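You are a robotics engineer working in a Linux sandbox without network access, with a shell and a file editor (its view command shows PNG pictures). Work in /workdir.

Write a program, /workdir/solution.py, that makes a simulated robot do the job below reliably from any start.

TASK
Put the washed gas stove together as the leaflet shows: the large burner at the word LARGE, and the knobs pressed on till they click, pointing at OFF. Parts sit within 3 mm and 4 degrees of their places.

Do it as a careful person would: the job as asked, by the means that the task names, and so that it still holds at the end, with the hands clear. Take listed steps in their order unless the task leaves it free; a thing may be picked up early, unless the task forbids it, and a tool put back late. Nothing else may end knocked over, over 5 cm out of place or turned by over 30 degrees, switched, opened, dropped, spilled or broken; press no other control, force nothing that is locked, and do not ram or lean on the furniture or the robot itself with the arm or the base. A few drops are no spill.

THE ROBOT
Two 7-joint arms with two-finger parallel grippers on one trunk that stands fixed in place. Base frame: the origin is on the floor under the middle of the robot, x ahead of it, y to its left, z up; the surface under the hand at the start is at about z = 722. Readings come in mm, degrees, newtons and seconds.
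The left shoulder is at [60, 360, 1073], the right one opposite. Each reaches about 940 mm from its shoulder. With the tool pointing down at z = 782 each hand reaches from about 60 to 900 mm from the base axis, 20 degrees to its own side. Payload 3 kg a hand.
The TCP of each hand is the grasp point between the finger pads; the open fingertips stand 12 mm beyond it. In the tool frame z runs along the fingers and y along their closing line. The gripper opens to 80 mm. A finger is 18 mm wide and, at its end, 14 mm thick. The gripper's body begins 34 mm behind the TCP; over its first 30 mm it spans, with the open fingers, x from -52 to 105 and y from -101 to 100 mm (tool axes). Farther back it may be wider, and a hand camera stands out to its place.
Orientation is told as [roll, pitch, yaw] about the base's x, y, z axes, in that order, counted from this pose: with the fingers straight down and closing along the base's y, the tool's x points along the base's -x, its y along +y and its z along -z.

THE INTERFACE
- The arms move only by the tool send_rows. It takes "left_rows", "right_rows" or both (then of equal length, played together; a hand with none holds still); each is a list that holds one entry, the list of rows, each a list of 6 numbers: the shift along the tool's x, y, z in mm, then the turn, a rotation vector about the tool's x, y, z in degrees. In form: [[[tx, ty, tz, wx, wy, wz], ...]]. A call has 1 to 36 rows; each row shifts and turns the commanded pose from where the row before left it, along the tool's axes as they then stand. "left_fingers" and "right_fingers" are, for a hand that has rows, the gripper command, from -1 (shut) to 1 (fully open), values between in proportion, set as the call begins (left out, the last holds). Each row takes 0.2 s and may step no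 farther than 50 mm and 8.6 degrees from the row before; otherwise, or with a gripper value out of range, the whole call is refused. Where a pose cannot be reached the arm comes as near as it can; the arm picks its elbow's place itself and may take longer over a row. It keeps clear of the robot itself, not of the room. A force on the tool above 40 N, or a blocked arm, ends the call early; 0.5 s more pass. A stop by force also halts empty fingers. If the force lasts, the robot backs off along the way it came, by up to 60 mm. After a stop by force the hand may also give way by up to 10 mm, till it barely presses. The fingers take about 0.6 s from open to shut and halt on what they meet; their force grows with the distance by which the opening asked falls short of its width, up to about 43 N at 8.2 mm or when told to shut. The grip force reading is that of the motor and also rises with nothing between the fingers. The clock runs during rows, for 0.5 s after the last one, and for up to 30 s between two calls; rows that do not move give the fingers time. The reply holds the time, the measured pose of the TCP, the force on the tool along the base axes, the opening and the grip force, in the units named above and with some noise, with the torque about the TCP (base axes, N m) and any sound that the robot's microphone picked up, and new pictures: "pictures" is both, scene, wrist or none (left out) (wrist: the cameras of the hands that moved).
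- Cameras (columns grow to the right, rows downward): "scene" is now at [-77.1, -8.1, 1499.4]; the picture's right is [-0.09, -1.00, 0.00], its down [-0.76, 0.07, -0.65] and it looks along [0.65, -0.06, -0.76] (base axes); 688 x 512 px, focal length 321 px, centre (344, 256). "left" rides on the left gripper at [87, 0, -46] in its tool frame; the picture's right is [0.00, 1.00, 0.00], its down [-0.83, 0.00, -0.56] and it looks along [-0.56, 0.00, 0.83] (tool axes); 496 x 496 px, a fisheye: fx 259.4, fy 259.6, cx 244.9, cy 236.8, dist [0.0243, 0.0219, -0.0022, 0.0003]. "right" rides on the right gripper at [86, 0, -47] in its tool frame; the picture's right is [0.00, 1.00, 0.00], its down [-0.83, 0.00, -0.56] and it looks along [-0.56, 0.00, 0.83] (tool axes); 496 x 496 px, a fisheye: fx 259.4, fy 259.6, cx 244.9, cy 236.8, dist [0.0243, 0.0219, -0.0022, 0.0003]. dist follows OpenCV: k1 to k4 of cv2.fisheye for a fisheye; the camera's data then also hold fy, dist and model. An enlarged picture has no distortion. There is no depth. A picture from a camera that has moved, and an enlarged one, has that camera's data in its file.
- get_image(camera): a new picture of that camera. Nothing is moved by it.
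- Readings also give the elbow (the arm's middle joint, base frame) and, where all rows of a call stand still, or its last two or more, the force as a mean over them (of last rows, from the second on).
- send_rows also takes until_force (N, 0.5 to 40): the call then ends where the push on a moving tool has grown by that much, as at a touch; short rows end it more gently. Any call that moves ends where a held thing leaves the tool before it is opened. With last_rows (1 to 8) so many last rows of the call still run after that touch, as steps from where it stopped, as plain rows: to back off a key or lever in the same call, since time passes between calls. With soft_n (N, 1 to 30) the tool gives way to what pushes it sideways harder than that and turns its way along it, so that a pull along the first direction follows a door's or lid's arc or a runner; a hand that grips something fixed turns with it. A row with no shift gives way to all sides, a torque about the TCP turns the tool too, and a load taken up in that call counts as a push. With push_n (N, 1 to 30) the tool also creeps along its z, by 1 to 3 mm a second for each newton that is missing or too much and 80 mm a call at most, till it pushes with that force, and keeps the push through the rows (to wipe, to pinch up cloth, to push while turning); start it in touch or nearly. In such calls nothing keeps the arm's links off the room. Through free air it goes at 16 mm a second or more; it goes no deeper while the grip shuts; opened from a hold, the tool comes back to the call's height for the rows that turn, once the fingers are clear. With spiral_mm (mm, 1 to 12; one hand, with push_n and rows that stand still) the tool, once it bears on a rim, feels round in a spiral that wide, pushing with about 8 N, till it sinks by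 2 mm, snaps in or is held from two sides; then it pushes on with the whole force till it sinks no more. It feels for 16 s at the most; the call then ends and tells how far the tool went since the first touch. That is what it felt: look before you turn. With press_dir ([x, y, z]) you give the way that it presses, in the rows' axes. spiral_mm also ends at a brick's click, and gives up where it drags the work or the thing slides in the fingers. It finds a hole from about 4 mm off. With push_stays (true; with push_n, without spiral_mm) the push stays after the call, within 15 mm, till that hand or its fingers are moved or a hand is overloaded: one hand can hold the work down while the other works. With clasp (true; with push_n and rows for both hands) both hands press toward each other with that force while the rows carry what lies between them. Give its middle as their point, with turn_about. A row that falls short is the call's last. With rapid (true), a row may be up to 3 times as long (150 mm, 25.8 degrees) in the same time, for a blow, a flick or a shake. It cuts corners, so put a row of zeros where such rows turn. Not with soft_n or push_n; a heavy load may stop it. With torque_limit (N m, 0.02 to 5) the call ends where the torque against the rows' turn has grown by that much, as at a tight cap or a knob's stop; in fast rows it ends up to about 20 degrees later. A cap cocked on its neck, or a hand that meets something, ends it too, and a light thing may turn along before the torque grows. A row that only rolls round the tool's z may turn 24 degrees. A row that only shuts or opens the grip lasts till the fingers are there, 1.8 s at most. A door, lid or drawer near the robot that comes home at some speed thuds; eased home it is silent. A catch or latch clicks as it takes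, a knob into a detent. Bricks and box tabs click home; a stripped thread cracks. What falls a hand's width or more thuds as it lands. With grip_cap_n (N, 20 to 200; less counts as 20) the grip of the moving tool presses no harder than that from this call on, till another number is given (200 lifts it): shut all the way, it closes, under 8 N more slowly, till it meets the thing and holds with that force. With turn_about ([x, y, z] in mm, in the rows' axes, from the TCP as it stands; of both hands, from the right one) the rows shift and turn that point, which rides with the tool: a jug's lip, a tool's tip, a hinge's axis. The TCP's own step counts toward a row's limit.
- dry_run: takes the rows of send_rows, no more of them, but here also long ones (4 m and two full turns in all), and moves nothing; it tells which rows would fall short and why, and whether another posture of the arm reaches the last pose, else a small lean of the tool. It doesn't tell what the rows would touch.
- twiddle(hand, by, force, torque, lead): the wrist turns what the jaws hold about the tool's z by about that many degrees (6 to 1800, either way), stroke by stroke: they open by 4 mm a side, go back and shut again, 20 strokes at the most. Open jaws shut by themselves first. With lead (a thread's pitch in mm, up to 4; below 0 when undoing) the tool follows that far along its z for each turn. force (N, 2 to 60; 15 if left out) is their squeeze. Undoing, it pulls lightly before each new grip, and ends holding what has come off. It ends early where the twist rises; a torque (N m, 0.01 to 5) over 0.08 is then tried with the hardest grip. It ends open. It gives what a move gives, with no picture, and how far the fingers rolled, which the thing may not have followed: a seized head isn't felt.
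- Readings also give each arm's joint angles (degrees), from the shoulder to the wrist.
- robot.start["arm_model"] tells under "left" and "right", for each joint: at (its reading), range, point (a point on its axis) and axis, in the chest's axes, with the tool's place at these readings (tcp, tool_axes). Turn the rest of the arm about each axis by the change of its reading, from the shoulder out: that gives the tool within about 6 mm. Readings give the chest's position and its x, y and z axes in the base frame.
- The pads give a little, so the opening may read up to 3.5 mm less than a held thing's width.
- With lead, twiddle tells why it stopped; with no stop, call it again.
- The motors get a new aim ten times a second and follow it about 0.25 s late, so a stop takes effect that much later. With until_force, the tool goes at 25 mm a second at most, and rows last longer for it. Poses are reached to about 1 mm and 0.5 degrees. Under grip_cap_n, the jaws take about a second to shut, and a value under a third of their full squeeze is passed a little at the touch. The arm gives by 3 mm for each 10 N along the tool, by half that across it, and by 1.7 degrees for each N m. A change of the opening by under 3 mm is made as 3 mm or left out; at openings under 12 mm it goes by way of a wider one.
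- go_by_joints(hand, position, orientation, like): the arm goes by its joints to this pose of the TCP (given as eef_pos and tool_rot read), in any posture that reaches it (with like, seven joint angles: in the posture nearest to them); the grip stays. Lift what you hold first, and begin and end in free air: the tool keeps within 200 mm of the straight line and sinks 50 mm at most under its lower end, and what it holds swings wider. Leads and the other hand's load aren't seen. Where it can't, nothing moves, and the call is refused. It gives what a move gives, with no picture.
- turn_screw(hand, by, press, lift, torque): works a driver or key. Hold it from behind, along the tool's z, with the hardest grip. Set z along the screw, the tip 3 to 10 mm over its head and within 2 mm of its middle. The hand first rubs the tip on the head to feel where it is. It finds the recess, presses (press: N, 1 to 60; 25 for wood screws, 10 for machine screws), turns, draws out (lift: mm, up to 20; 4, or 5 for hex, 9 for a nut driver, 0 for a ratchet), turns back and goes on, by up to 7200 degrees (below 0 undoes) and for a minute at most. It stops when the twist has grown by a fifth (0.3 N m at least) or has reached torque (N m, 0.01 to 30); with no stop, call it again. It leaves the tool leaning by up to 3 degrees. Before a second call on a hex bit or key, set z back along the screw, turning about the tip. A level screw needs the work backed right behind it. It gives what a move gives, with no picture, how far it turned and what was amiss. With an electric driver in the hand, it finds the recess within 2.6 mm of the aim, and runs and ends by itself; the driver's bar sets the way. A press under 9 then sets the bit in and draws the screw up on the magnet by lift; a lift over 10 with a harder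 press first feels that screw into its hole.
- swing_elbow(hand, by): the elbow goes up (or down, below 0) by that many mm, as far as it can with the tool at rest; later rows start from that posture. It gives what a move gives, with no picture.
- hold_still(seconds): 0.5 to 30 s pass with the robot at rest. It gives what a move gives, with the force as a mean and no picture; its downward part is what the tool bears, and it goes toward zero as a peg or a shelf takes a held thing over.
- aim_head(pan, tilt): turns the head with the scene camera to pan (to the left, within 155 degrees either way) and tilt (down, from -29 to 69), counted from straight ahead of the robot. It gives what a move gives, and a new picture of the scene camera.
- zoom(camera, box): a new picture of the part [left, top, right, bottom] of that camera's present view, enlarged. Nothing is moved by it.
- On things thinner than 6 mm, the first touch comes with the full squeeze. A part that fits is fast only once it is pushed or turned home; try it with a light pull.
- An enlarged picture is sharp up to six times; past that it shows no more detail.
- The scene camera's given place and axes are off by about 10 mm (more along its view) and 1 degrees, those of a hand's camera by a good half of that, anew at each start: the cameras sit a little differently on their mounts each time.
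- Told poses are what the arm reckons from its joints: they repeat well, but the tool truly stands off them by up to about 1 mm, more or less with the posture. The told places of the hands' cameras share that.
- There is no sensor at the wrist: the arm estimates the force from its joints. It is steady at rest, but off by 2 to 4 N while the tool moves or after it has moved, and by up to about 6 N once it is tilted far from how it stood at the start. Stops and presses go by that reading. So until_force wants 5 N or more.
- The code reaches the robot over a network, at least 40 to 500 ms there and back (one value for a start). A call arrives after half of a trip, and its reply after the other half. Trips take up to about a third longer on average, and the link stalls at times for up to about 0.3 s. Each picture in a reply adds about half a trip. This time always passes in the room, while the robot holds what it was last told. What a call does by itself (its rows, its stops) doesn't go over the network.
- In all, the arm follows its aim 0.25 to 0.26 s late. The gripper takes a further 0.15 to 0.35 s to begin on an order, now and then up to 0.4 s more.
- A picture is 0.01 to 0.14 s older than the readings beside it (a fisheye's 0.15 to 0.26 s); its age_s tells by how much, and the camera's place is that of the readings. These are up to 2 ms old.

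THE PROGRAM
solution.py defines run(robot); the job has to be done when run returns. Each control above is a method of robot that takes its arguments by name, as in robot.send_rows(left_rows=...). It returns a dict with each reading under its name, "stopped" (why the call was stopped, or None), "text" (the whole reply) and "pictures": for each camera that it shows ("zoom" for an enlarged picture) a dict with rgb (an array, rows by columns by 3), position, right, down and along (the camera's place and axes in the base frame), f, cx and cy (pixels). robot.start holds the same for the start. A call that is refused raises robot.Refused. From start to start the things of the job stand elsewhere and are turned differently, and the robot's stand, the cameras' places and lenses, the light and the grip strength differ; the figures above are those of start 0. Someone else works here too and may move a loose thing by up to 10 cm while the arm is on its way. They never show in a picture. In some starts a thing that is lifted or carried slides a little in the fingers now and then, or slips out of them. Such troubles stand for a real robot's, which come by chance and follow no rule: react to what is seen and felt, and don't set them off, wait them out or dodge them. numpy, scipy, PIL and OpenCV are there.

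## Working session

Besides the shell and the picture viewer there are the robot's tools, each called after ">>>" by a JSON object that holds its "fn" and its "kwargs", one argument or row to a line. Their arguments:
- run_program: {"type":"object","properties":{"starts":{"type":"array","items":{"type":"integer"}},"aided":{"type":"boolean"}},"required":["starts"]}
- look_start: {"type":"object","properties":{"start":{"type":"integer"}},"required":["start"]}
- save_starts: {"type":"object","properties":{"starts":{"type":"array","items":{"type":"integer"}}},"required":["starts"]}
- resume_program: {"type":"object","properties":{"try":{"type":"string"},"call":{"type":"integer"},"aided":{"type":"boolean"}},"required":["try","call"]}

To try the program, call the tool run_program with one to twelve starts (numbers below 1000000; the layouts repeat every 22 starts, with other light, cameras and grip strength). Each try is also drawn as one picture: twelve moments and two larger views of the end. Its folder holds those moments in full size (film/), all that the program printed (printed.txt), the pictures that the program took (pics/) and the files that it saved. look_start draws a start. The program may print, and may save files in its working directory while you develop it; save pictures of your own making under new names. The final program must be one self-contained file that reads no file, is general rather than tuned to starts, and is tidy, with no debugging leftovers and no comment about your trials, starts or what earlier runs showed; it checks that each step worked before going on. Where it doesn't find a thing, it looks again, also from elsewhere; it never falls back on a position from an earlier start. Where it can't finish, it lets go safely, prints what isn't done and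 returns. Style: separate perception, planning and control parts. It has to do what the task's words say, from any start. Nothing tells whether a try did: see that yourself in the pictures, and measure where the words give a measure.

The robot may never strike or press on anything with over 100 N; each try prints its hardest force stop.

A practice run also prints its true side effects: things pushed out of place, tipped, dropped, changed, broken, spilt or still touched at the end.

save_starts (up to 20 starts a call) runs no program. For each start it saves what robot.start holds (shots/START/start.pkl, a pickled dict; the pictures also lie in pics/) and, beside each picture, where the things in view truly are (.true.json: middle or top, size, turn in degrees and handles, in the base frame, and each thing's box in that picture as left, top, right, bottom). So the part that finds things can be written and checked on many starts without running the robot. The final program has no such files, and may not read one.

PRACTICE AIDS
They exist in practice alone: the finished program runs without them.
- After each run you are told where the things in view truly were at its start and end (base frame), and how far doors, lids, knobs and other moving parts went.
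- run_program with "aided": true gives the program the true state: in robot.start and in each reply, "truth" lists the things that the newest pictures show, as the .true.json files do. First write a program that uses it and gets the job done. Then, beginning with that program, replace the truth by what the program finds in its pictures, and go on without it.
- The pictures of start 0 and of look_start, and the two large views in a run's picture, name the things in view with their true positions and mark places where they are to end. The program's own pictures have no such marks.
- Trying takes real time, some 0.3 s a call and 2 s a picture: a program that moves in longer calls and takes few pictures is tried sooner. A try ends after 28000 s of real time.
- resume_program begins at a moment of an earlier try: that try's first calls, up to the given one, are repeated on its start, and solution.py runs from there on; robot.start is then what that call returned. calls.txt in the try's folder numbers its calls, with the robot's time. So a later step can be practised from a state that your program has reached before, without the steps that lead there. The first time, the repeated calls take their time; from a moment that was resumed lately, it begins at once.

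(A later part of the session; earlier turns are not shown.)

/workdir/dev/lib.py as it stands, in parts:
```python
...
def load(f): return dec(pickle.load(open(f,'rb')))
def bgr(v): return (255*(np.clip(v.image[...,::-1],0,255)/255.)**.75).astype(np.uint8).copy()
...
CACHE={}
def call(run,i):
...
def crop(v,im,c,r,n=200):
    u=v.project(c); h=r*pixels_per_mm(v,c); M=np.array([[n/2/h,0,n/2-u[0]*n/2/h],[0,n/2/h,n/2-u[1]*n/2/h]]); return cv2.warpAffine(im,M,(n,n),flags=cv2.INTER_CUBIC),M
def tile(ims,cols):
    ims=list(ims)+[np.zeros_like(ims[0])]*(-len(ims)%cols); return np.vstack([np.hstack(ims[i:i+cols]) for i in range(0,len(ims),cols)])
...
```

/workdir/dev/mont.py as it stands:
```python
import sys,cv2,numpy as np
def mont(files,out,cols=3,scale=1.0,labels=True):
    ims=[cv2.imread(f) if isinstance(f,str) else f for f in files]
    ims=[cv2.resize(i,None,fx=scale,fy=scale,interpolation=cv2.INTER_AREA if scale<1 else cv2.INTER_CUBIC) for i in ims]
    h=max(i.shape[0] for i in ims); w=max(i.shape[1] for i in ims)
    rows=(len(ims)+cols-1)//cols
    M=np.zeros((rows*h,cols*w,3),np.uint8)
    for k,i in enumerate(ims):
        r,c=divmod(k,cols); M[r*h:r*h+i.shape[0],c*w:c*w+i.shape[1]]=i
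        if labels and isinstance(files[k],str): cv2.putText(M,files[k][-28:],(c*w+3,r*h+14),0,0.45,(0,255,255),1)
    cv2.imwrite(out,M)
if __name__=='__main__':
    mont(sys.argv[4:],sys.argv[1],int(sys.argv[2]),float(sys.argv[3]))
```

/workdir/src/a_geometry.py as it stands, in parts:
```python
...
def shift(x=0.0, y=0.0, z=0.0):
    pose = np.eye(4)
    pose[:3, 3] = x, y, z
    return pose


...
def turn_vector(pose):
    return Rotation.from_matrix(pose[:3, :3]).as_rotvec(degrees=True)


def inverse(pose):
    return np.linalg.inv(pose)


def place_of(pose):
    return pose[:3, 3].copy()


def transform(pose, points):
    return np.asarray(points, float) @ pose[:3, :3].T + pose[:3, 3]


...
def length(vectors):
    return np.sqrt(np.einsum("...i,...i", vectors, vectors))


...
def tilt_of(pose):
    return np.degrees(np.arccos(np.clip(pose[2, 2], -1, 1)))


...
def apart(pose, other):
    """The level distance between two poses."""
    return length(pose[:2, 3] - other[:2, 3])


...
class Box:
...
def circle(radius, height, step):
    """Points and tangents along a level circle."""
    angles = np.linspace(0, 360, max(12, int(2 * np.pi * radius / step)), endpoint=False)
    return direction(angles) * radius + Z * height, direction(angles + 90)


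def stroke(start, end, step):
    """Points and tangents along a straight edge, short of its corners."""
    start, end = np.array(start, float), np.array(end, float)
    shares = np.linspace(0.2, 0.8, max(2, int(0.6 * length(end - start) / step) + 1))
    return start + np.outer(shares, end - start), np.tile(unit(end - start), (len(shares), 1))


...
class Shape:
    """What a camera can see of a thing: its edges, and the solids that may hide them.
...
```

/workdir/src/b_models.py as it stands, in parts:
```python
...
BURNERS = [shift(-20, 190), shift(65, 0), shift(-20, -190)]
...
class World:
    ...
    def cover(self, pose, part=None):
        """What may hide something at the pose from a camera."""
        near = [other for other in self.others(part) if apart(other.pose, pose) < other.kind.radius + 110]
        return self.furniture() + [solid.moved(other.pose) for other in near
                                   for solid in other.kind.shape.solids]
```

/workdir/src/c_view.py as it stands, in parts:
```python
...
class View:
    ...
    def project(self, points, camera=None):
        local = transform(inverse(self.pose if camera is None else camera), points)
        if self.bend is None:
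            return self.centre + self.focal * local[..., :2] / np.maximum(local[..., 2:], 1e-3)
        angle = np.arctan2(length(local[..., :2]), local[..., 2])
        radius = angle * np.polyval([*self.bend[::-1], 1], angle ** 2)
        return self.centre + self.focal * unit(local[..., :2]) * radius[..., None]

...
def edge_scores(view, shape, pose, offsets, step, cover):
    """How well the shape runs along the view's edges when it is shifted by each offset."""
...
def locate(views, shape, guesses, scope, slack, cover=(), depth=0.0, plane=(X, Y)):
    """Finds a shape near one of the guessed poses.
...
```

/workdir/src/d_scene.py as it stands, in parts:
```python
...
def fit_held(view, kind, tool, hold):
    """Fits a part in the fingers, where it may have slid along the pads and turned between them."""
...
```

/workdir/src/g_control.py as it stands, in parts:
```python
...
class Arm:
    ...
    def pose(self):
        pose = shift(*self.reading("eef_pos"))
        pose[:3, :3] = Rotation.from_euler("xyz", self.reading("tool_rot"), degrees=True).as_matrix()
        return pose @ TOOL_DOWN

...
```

View /workdir/dev/v.png

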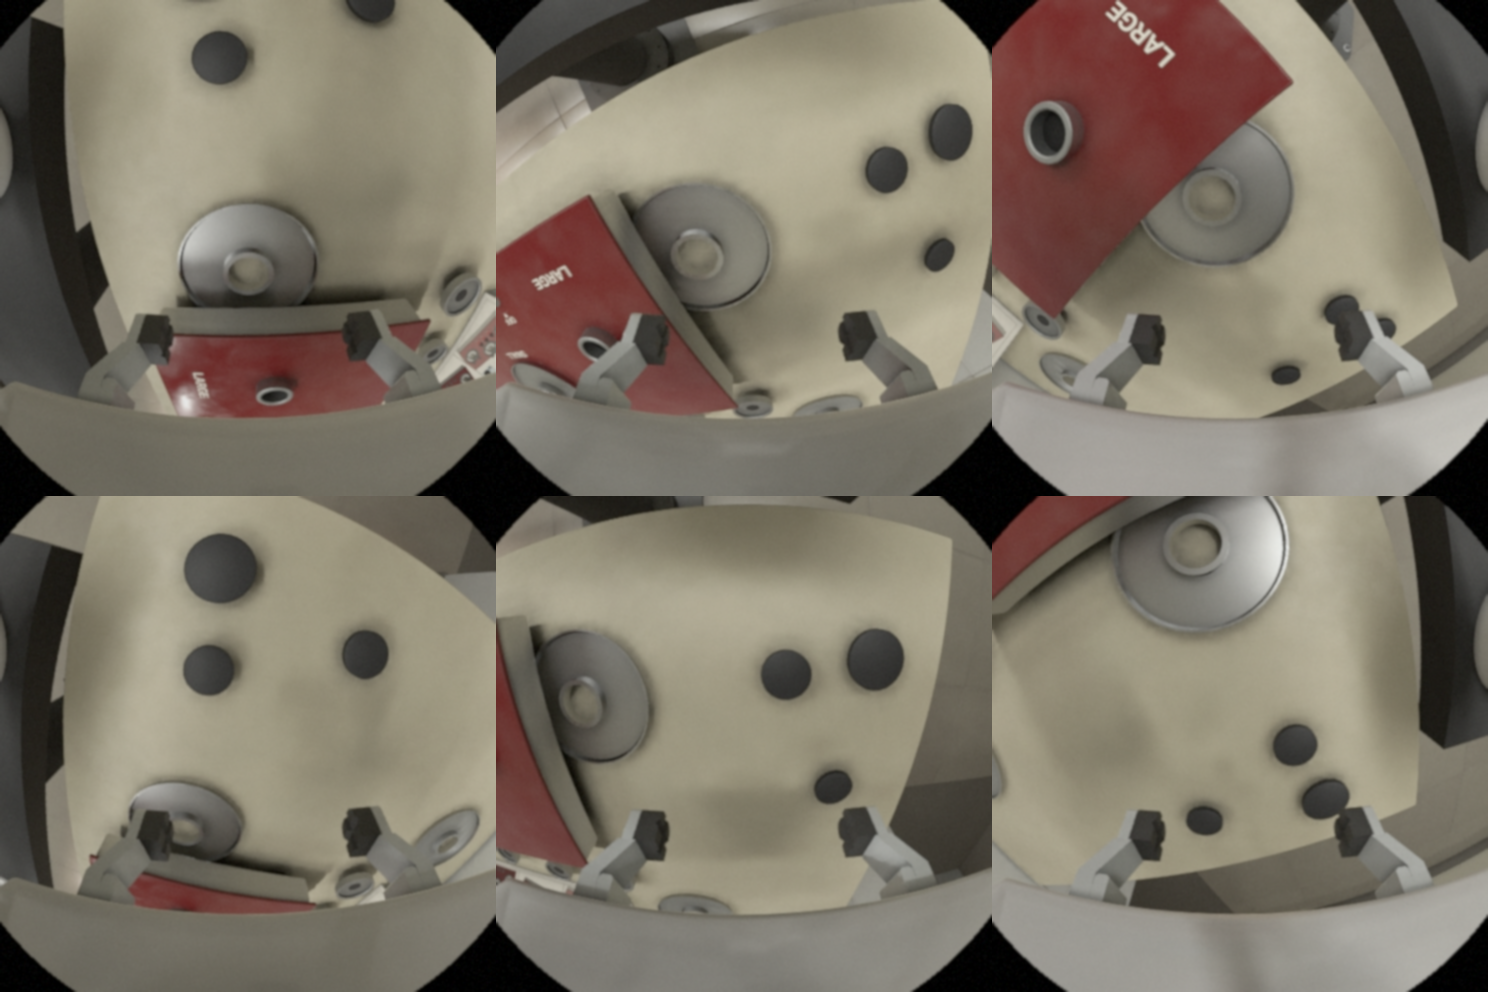

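```bash
cd /workdir/dev && cat > t.py <<'E'
from lib import *
ims=[]
V=[]
for i in (9,12):
    v,W,p,c=call('023_start12',i); V+=v
for v in (V[0],V[1],V[4],V[3]):
    cc=transform(W.stove,(-90,275,-50))
    im,M=crop(v,bgr(v),cc,110,600)
    for (y,z,col) in ((279,0,(0,255,0)),(275,-62,(255,0,0)),(275,-72,(0,0,255))):
        P=transform(W.stove,[(x,y,z) for x in range(-150,151,10)])
        for u in v.project(P):
            u=M@np.r_[u,1]; cv2.circle(im,(int(u[0]),int(u[1])),2,col,-1)
    ims.append(im)
cv2.imwrite('v.png',tile(ims,2))
E
python t.py
```

```text
(no output)
```

View /workdir/dev/v.png

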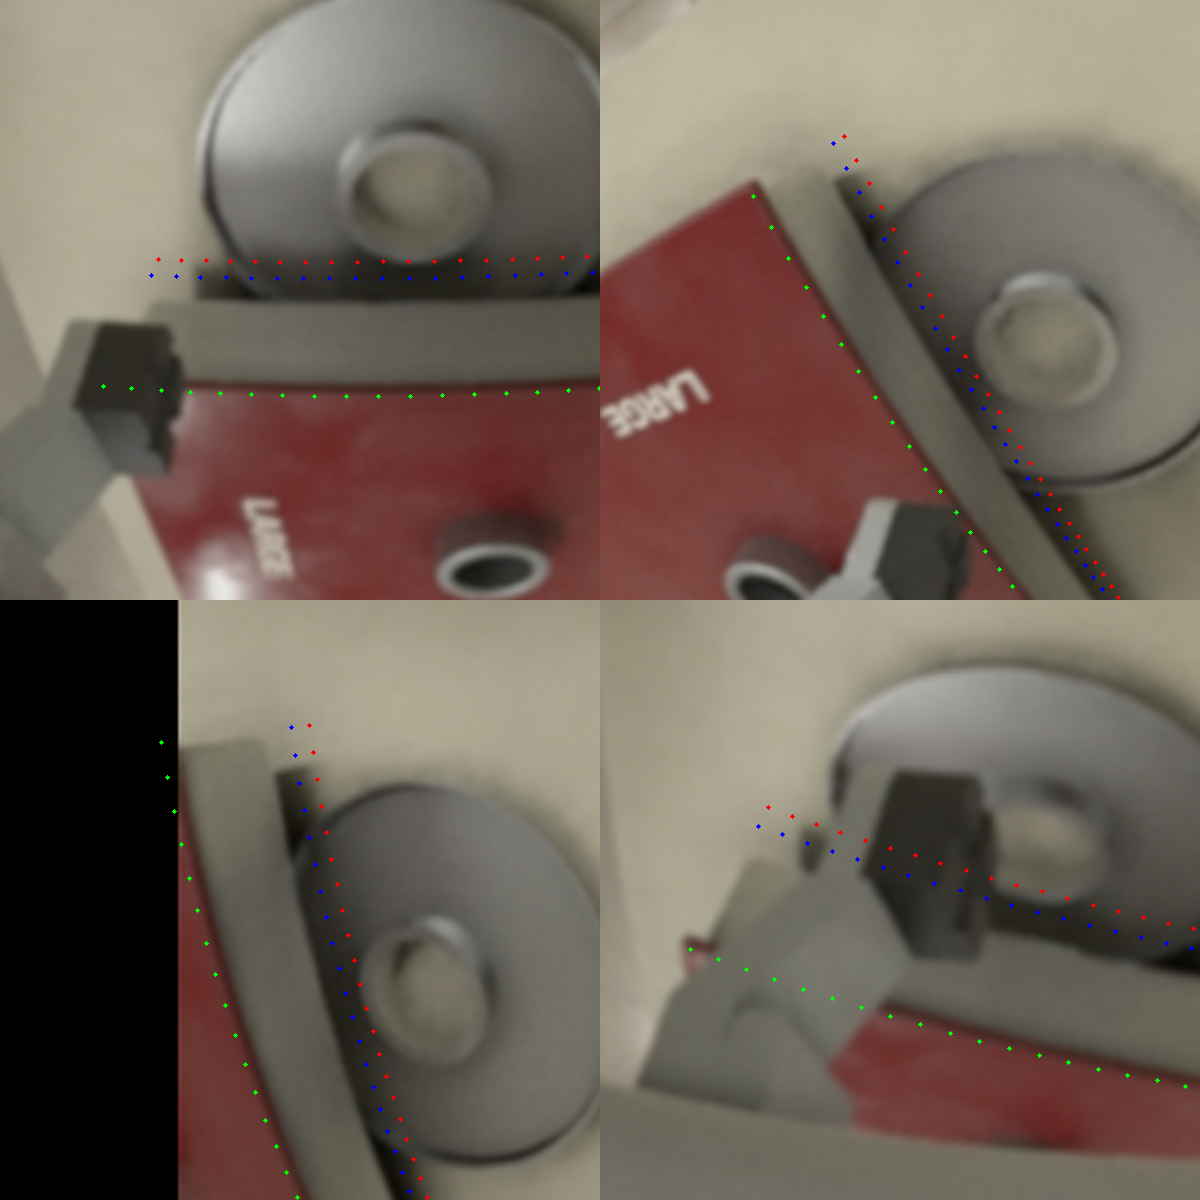

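```bash
cd /workdir/dev && cat > t.py <<'E'
from lib import *
V=[]
C=pickle.load(open('/workdir/runs/023_start12/calls.pkl','rb'))
for i,c in enumerate(C):
    if c[0]=='search' and i<21:
        v,W,p,c=call('023_start12',i); V+=v
print(len(V))
for name,mk,rng in (('left',lambda a,z:((-120,a,z),(120,a,z)),np.arange(255,282,1.5)),('right',lambda a,z:((-120,-a,z),(120,-a,z)),np.arange(255,282,1.5)),('front',lambda a,z:((-a,-250,z),(-a,250,z)),np.arange(130,157,1.5)),('back',lambda a,z:((a,-200,z),(a,250,z)),np.arange(130,157,1.5))):
    res=[]
    for a in rng:
        for z in np.arange(-70,-40,1.5):
            sh=Shape([stroke(*mk(a,z),2)],[])
            cov=[Box((-154,-279,-3),(154,279,0),W.stove)]
            s=[edge_scores(v,sh,W.stove,np.zeros((1,3)),1,cov)[0] for v in V]
            res.append((sum(s),a,z,sum(x>0.4 for x in s)))
    print(name,np.round(sorted(res)[::-1][:6],2).tolist())
E
python t.py
```

```text
30
left [[5.32, 274.5, -49.0, 6.0], [5.18, 273.0, -50.5, 6.0], [5.08, 276.0, -47.5, 6.0], [4.91, 273.0, -52.0, 6.0], [4.81, 274.5, -50.5, 6.0], [4.71, 271.5, -52.0, 5.0]]
right [[5.57, 273.0, -50.5, 6.0], [5.43, 274.5, -49.0, 6.0], [5.26, 271.5, -52.0, 6.0], [5.01, 273.0, -52.0, 6.0], [4.8, 270.0, -53.5, 5.0], [4.79, 276.0, -47.5, 5.0]]
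front [[1.0, 152.5, -56.5, 1.0], [1.0, 152.5, -58.0, 1.0], [1.0, 152.5, -59.5, 1.0], [1.0, 152.5, -61.0, 1.0], [1.0, 152.5, -62.5, 1.0], [1.0, 152.5, -64.0, 1.0]]
back [[3.62, 148.0, -52.0, 5.0], [3.61, 148.0, -50.5, 5.0], [3.47, 149.5, -47.5, 5.0], [3.39, 149.5, -49.0, 5.0], [3.22, 148.0, -53.5, 5.0], [3.14, 148.0, -49.0, 5.0]]
```

```bash
cd /workdir/dev && cat > t5.py <<'E'
from lib import *
import os
rows=[]
for d in sorted(glob.glob('/workdir/runs/02[13]_*')):
    run=os.path.basename(d)
    if not os.path.exists(d+'/calls.pkl'): continue
    call(run,0)
    for i,c in enumerate(CACHE[run]):
        if c[0]!='fit_resting': continue
        w=c[2][1]; n,p,l=w['parts'][c[2][2]['__p']]
        if 'cap' not in n or p[2,3]<w['stove'][2,3]+20 or tilt_of(p)>10: continue
        v,W,p=call(run,i)[:3]
        out=[]
        for sh,slack in ((p.kind.shape,(3,3,1,2,2,0)),(p.kind.all_round,(3,3,1,2,2,0)),(p.kind.all_round,(3,3,0.3,.3,.3,0))):
            s=locate([v],sh,[p.pose],4,slack,W.cover(p.pose,p))
            seat=min((W.stove@b for b in BURNERS),key=lambda b:apart(b,p.pose))@shift(z=39)
            m=inverse(seat)@s.pose
            out+=[s.merit,length(m[:2,3]),m[2,3],tilt_of(m)]
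        rows.append(out); 
        if max(out[1],out[5],out[9])>1.9 or min(out[4],out[8])<1.1 or max(out[3],out[7])>2.5: print(run,i,n[:5],np.round(out,1))
rows=np.array(rows); print(len(rows)); print(rows.mean(0)); print(np.abs(rows).max(0)); print(rows.min(0))
E
timeout 550 python t5.py
```

```text
021_start6 66 large [ 1.6  2.7 -0.5  0.1  1.5  2.5 -0.3  0.7  1.5  2.7 -0.4  0.1]
021_start6 72 small [ 1.6  4.1 -0.3  0.5  1.6  4.  -0.2  0.8  1.6  4.  -0.3  0. ]
021_start6 73 small [ 1.5  4.3 -0.   0.6  1.6  5.   0.6  1.8  1.5  5.1 -0.1  0. ]
021_start6 75 small [ 1.1  3.7 -0.6  0.1  1.3  3.7 -0.6  0.2  1.1  3.7 -0.4  1.2]
021_start6 77 small [1.4 2.5 0.4 0.5 1.3 2.5 0.4 0.7 1.3 2.8 0.1 0.8]
021_start7 57 small [ 1.4  1.8 -0.6  0.3  1.5  1.9 -0.5  0.8  1.5  1.9 -0.4  0.1]
021_start8 60 large [ 1.6  3.2  0.5  2.7  1.6  2.6  0.   0.3  1.6  2.5 -0.2  0. ]
021_start8 61 large [ 1.4  2.7  0.2  0.8  1.6  2.9  0.4  1.8  1.5  3.1 -0.1  0.1]
023_start12 93 small [ 1.5  1.5 -0.1  0.6  1.5  2.1  0.7  1.7  1.4  1.6 -0.   0. ]
023_start14 130 small [ 1.3  2.7  0.2  1.3  1.5  2.7  0.3  1.3  1.4  2.9 -0.1  0. ]
023_start14 132 large [ 1.3  3.1 -0.3  1.7  1.4  1.6 -0.4  0.7  1.4  2.4 -0.3  0. ]
023_start15 79 small [ 1.3  2.5 -0.2  1.   1.3  0.5  0.4  0.9  1.2  0.6 -0.1  0. ]
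023_start15 94 small [ 1.5  1.8  0.6  3.4  1.8  1.3 -0.7  1.2  1.8  1.3 -0.2  0.1]
023_start15 134 small [ 1.4  2.4 -0.3  1.1  1.3  0.5  0.6  1.2  1.3  0.5 -0.1  0. ]
023_start15 135 large [ 1.1  1.5 -0.2  1.2  1.2  1.9 -0.2  0.7  1.1  0.7 -0.1  0. ]
023_start5 60 small [ 1.6  2.  -0.3  0.3  1.6  2.1 -0.3  0.5  1.6  2.  -0.3  0.1]
023_start5 98 small [ 1.3  4.3 -0.   2.1  1.6  3.3  0.4  1.1  1.6  3.3 -0.2  0. ]
023_start5 100 large [ 1.3  1.9 -0.2  1.1  1.4  1.7 -0.4  0.7  1.5  2.2 -0.1  0. ]
023_start5 110 large [ 1.4  1.7 -0.6  1.4  1.5  1.8 -0.4  0.9  1.5  2.5 -0.1  0. ]
023_start5 113 small [ 1.5  1.9  0.   0.1  1.5  2.1 -0.1  1.9  1.5  1.7 -0.3  0.1]
023_start5 124 small [ 1.5  2.1 -0.2  1.2  1.7  2.6  0.5  1.6  1.7  2.6  0.1  0. ]
023_start5 125 large [ 1.4  2.4  0.2  2.7  1.5  1.8 -0.5  0.7  1.6  2.4 -0.1  0. ]
023_start9 80 small [ 1.5  1.6  0.5  3.8  1.6  1.1 -0.3  1.4  1.6  0.9 -0.2  0.1]
70
[ 1.44  1.49 -0.27  0.79  1.51  1.46 -0.1   0.9   1.48  1.47 -0.2   0.07]
[1.67 4.31 1.59 3.77 1.82 4.98 1.49 2.17 1.79 5.12 1.44 1.15]
[ 1.07  0.07 -1.59  0.05  1.2   0.09 -1.49  0.12  1.1   0.09 -1.44  0.  ]
```

```bash
cd /workdir/dev && cat > t6.py <<'E'
from lib import *
import os
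rows=[]
for d in sorted(glob.glob('/workdir/runs/02[13]_*')):
    run=os.path.basename(d)
    if not os.path.exists(d+'/calls.pkl'): continue
    call(run,0)
    for i,c in enumerate(CACHE[run]):
        if c[0]!='fit_held' or 'cap' not in c[2][1]['__k']: continue
        v,k,tool,hold=call(run,i)
        out=[]; old=k.shape
        for sh in (old,k.all_round):
            k.shape=sh; s=fit_held(v,k,tool,hold); m=inverse(tool)@s.pose@hold
            out+=[s.merit,*place_of(m),turn_vector(m)[1]]
        k.shape=old
        rows.append(out); print(run,i,k.name[:5],np.round(out,1))
rows=np.array(rows); print(rows.mean(0)); print(rows.std(0))
E
timeout 550 python t6.py; python - <<'E'
import pickle
s=pickle.load(open('/workdir/shots/0/start.pkl','rb'))
for j in s['arm_model']['left']['joints'] if 'joints' in s['arm_model']['left'] else [s['arm_model']['left']]: print(j)
E
cat drops.py fk.py
```

```text
021_start10 48 small [ 1.4 -0.8 -0.2 -0.  -0.   1.6 -0.9 -0.2 -0.  -0. ]
021_start10 53 large [ 1.4 -1.4  0.2  1.1 -0.4  1.5 -0.2 -0.2 -0.   0. ]
021_start10 58 small [ 1.2 -0.6 -0.2  0.   0.   1.5 -0.7 -0.2  0.   0. ]
021_start3 50 small [ 1.2 -0.4  0.3  0.   0.   1.3 -0.4  0.3  0.  -0. ]
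021_start3 55 large [ 1.2 -1.1 -0.3 -0.4 -0.   1.5 -1.  -0.3 -0.4 -0.2]
021_start3 60 small [ 1.2 -0.3  0.1  0.   0.   1.4 -0.3  0.2  0.   0. ]
021_start5 48 small [ 1.4 -0.1  0.1  0.   0.   1.5 -0.1  0.1  0.   0. ]
021_start5 53 large [ 1.4 -1.4 -0.  -0.5 -0.2  1.5 -1.4 -0.  -0.4 -0.3]
021_start5 58 small [ 1.3 -0.6  0.2  0.   0.   1.5 -0.6  0.2  0.   0. ]
021_start6 59 small [ 1.3  0.5 -0.  -1.2 -0.7  1.5  0.6 -0.  -1.3 -0.6]
021_start6 64 large [ 1.6 -0.2  0.1 -0.  -0.   1.6 -0.3  0.1 -0.  -0. ]
021_start6 70 small [ 1.2  1.4  0.1  3.4 -0.3  1.3  2.1  0.   2.8  0.2]
021_start6 78 small [1.3 0.3 0.2 1.4 0.  1.4 0.4 0.2 1.3 0. ]
021_start7 50 small [ 1.3 -0.  -0.3  0.  -0.   1.4 -0.1 -0.3  0.  -0. ]
021_start7 55 small [ 1.3 -0.4 -0.5 -0.   0.   1.3 -0.5 -0.4 -0.  -0. ]
021_start7 60 large [ 1.4 -0.8 -0.3 -0.  -0.   1.5 -1.  -0.4  0.1 -0.5]
021_start8 48 small [ 1.6 -0.6 -0.   0.9 -0.3  1.5  0.7 -0.2 -0.   0. ]
021_start8 53 small [ 1.4 -1.3 -0.1 -0.  -0.6  1.4 -0.6 -0.1 -0.5 -0.4]
021_start8 58 large [ 1.6 -0.1  0.2  0.  -0.   1.6 -0.2  0.2  0.   0. ]
021_start9 41 large [ 1.4  0.6 -0.3 -0.   0.   1.5  0.6 -0.3 -0.   0. ]
021_start9 46 small [ 1.4 -0.6 -0.2 -0.  -0.   1.6 -0.1 -0.3 -0.5  0. ]
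023_start12 86 small [ 1.3 -1.6  0.1  3.9 -0.8  1.5 -1.7  0.1  3.9 -0.9]
023_start12 91 small [ 1.6 -0.8 -0.   1.2 -0.7  1.7  0.3  0.1 -0.   0. ]
023_start14 80 small [ 1.5 -0.7  0.1 -0.  -0.   1.5 -0.8  0.  -0.  -0. ]
023_start14 86 large [ 1.5 -0.   0.3 -0.   0.   1.5 -0.2  0.2 -0.  -0. ]
023_start14 91 small [ 1.4  0.7 -0.   0.4 -0.4  1.7  0.7 -0.   0.4 -0.3]
023_start15 65 small [ 1.3 -0.5 -0.   1.1 -0.2  1.5 -0.3 -0.   0.9  0.1]
023_start15 87 large [ 1.3 -0.7  0.1 -0.6 -0.3  1.5 -0.7  0.1 -0.7 -0.3]
023_start15 92 small [ 1.5 -0.2 -0.3  0.8  0.2  1.5 -0.1 -0.3  0.6  0.6]
023_start5 48 large [ 1.3  1.  -0.3 -1.   0.1  1.4  1.  -0.3 -0.9 -0. ]
023_start5 53 small [ 1.3 -0.8 -0.  -0.  -0.   1.5 -0.9  0.   0.   0. ]
023_start5 58 small [ 1.3 -0.5  0.7 -0.5 -0.6  1.6 -0.5  0.7 -0.6 -0.5]
023_start5 114 small [ 1.3  0.5 -0.  -0.   0.   1.5  0.5 -0.  -0.   0. ]
023_start6 54 large [ 1.3 -0.3 -0.1 -0.  -0.   1.5 -0.2 -0.2 -0.2 -0.5]
023_start6 59 small [ 1.3 -0.4 -0.1 -0.  -0.   1.5 -0.4 -0.1 -0.  -0. ]
023_start6 64 small [ 1.4 -1.6 -0.1  1.4 -0.4  1.4 -0.1 -0.3  0.   0. ]
023_start9 68 large [ 1.4  0.  -0.2  4.4  0.2  1.6  0.1 -0.2  4.3  0.3]
023_start9 73 small [ 1.4  0.3 -0.2  0.  -0.   1.5  0.2 -0.2  0.  -0. ]
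023_start9 78 small [ 1.6 -0.8  0.   0.9 -0.1  1.7 -0.8 -0.1  0.9  0.1]
[ 1.38 -0.36 -0.03  0.43 -0.15  1.5  -0.2  -0.06  0.25 -0.08]
[0.11 0.68 0.22 1.16 0.25 0.1  0.69 0.22 1.1  0.26]
{'at': [19.27, 12.68, 5.27, 106.21, -1.33, 61.17, 25.08], 'range': [[-164.0, 164.0], [-99.0, 99.0], [-164.0, 164.0], [6.0, 174.0], [-164.0, 164.0], [-33.0, 179.0], [-209.0, 119.0]], 'point': [[60.0, 360.0, 0.0], [60.0, 360.0, 0.0], [125.5, 337.1, 308.3], [198.6, 303.5, 290.3], [540.2, 146.0, 177.3], [540.2, 146.0, 177.3], [620.0, 108.7, 70.3]], 'axis': [[0.0, 0.0, -1.0], [0.3301, 0.944, 0.0], [-0.2072, 0.0725, -0.9756], [0.4132, 0.9104, -0.0201], [-0.7936, 0.3709, 0.4823], [0.4235, 0.9059, 0.0002], [0.0, -0.0002, 1.0]], 'slides': [False, False, False, False, False, False, False], 'tcp': [620.0, 108.7, -29.7], 'tool_axes': [[-1.0, -0.0005, 0.0], [-0.0005, 1.0, 0.0002], [0.0, 0.0002, -1.0]]}

_rng=None; _dropped=set(); _carry=Fitter.carry
def _dcarry(s):
    global _rng
    if _rng is None: _rng=np.random.default_rng(int(s.world.stove[2,3]*1000)%100000)
    if s.plan.seat is None or s.part in _dropped or _rng.random()>0.6:
        _dropped.add(s.part); return _carry(s)
    _dropped.add(s.part); arm=s.arm; send=arm.send
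    def bad(rows,opening=None,**k):
        del arm.send; n=int(_rng.integers(3,min(len(rows)-2,22)))
        if send(rows[:n]): send(rows[n:n+4],s.plan.opening)
        T('DROP',s.kind.name,n,len(rows)); arm.reply=dict(arm.reply,stopped='dev drop'); return False
    arm.send=bad; _carry(s)
Fitter.carry=_dcarry

from lib import *
M=pickle.load(open('/workdir/shots/0/start.pkl','rb'))['arm_model']
def fk(hand,q):
    m=M[hand]; T=shift(0,0,1073); out=[]
    for a,p,ax,qq in zip(m['at'],m['point'],m['axis'],q):
        out.append((transform(T,p),T[:3,:3]@np.array(ax))); T=T@shift(*p)@turn(np.array(ax)*(qq-a))@shift(*-np.array(p))
    return out,transform(T,m['tcp']),T[:3,:3]@np.array(m['tool_axes']).T
if __name__=='__main__':
  for q in ([-30,57,37,77,-50,29,-156],[-13,50,12,80,-16,21,-174],[-3,49,0,80,0,20,-183]):
    o,t,R=fk('left',q); print(t,R[:,2],'wrist',o[5][0],'axis',o[5][1],'fore',o[4][1])
```

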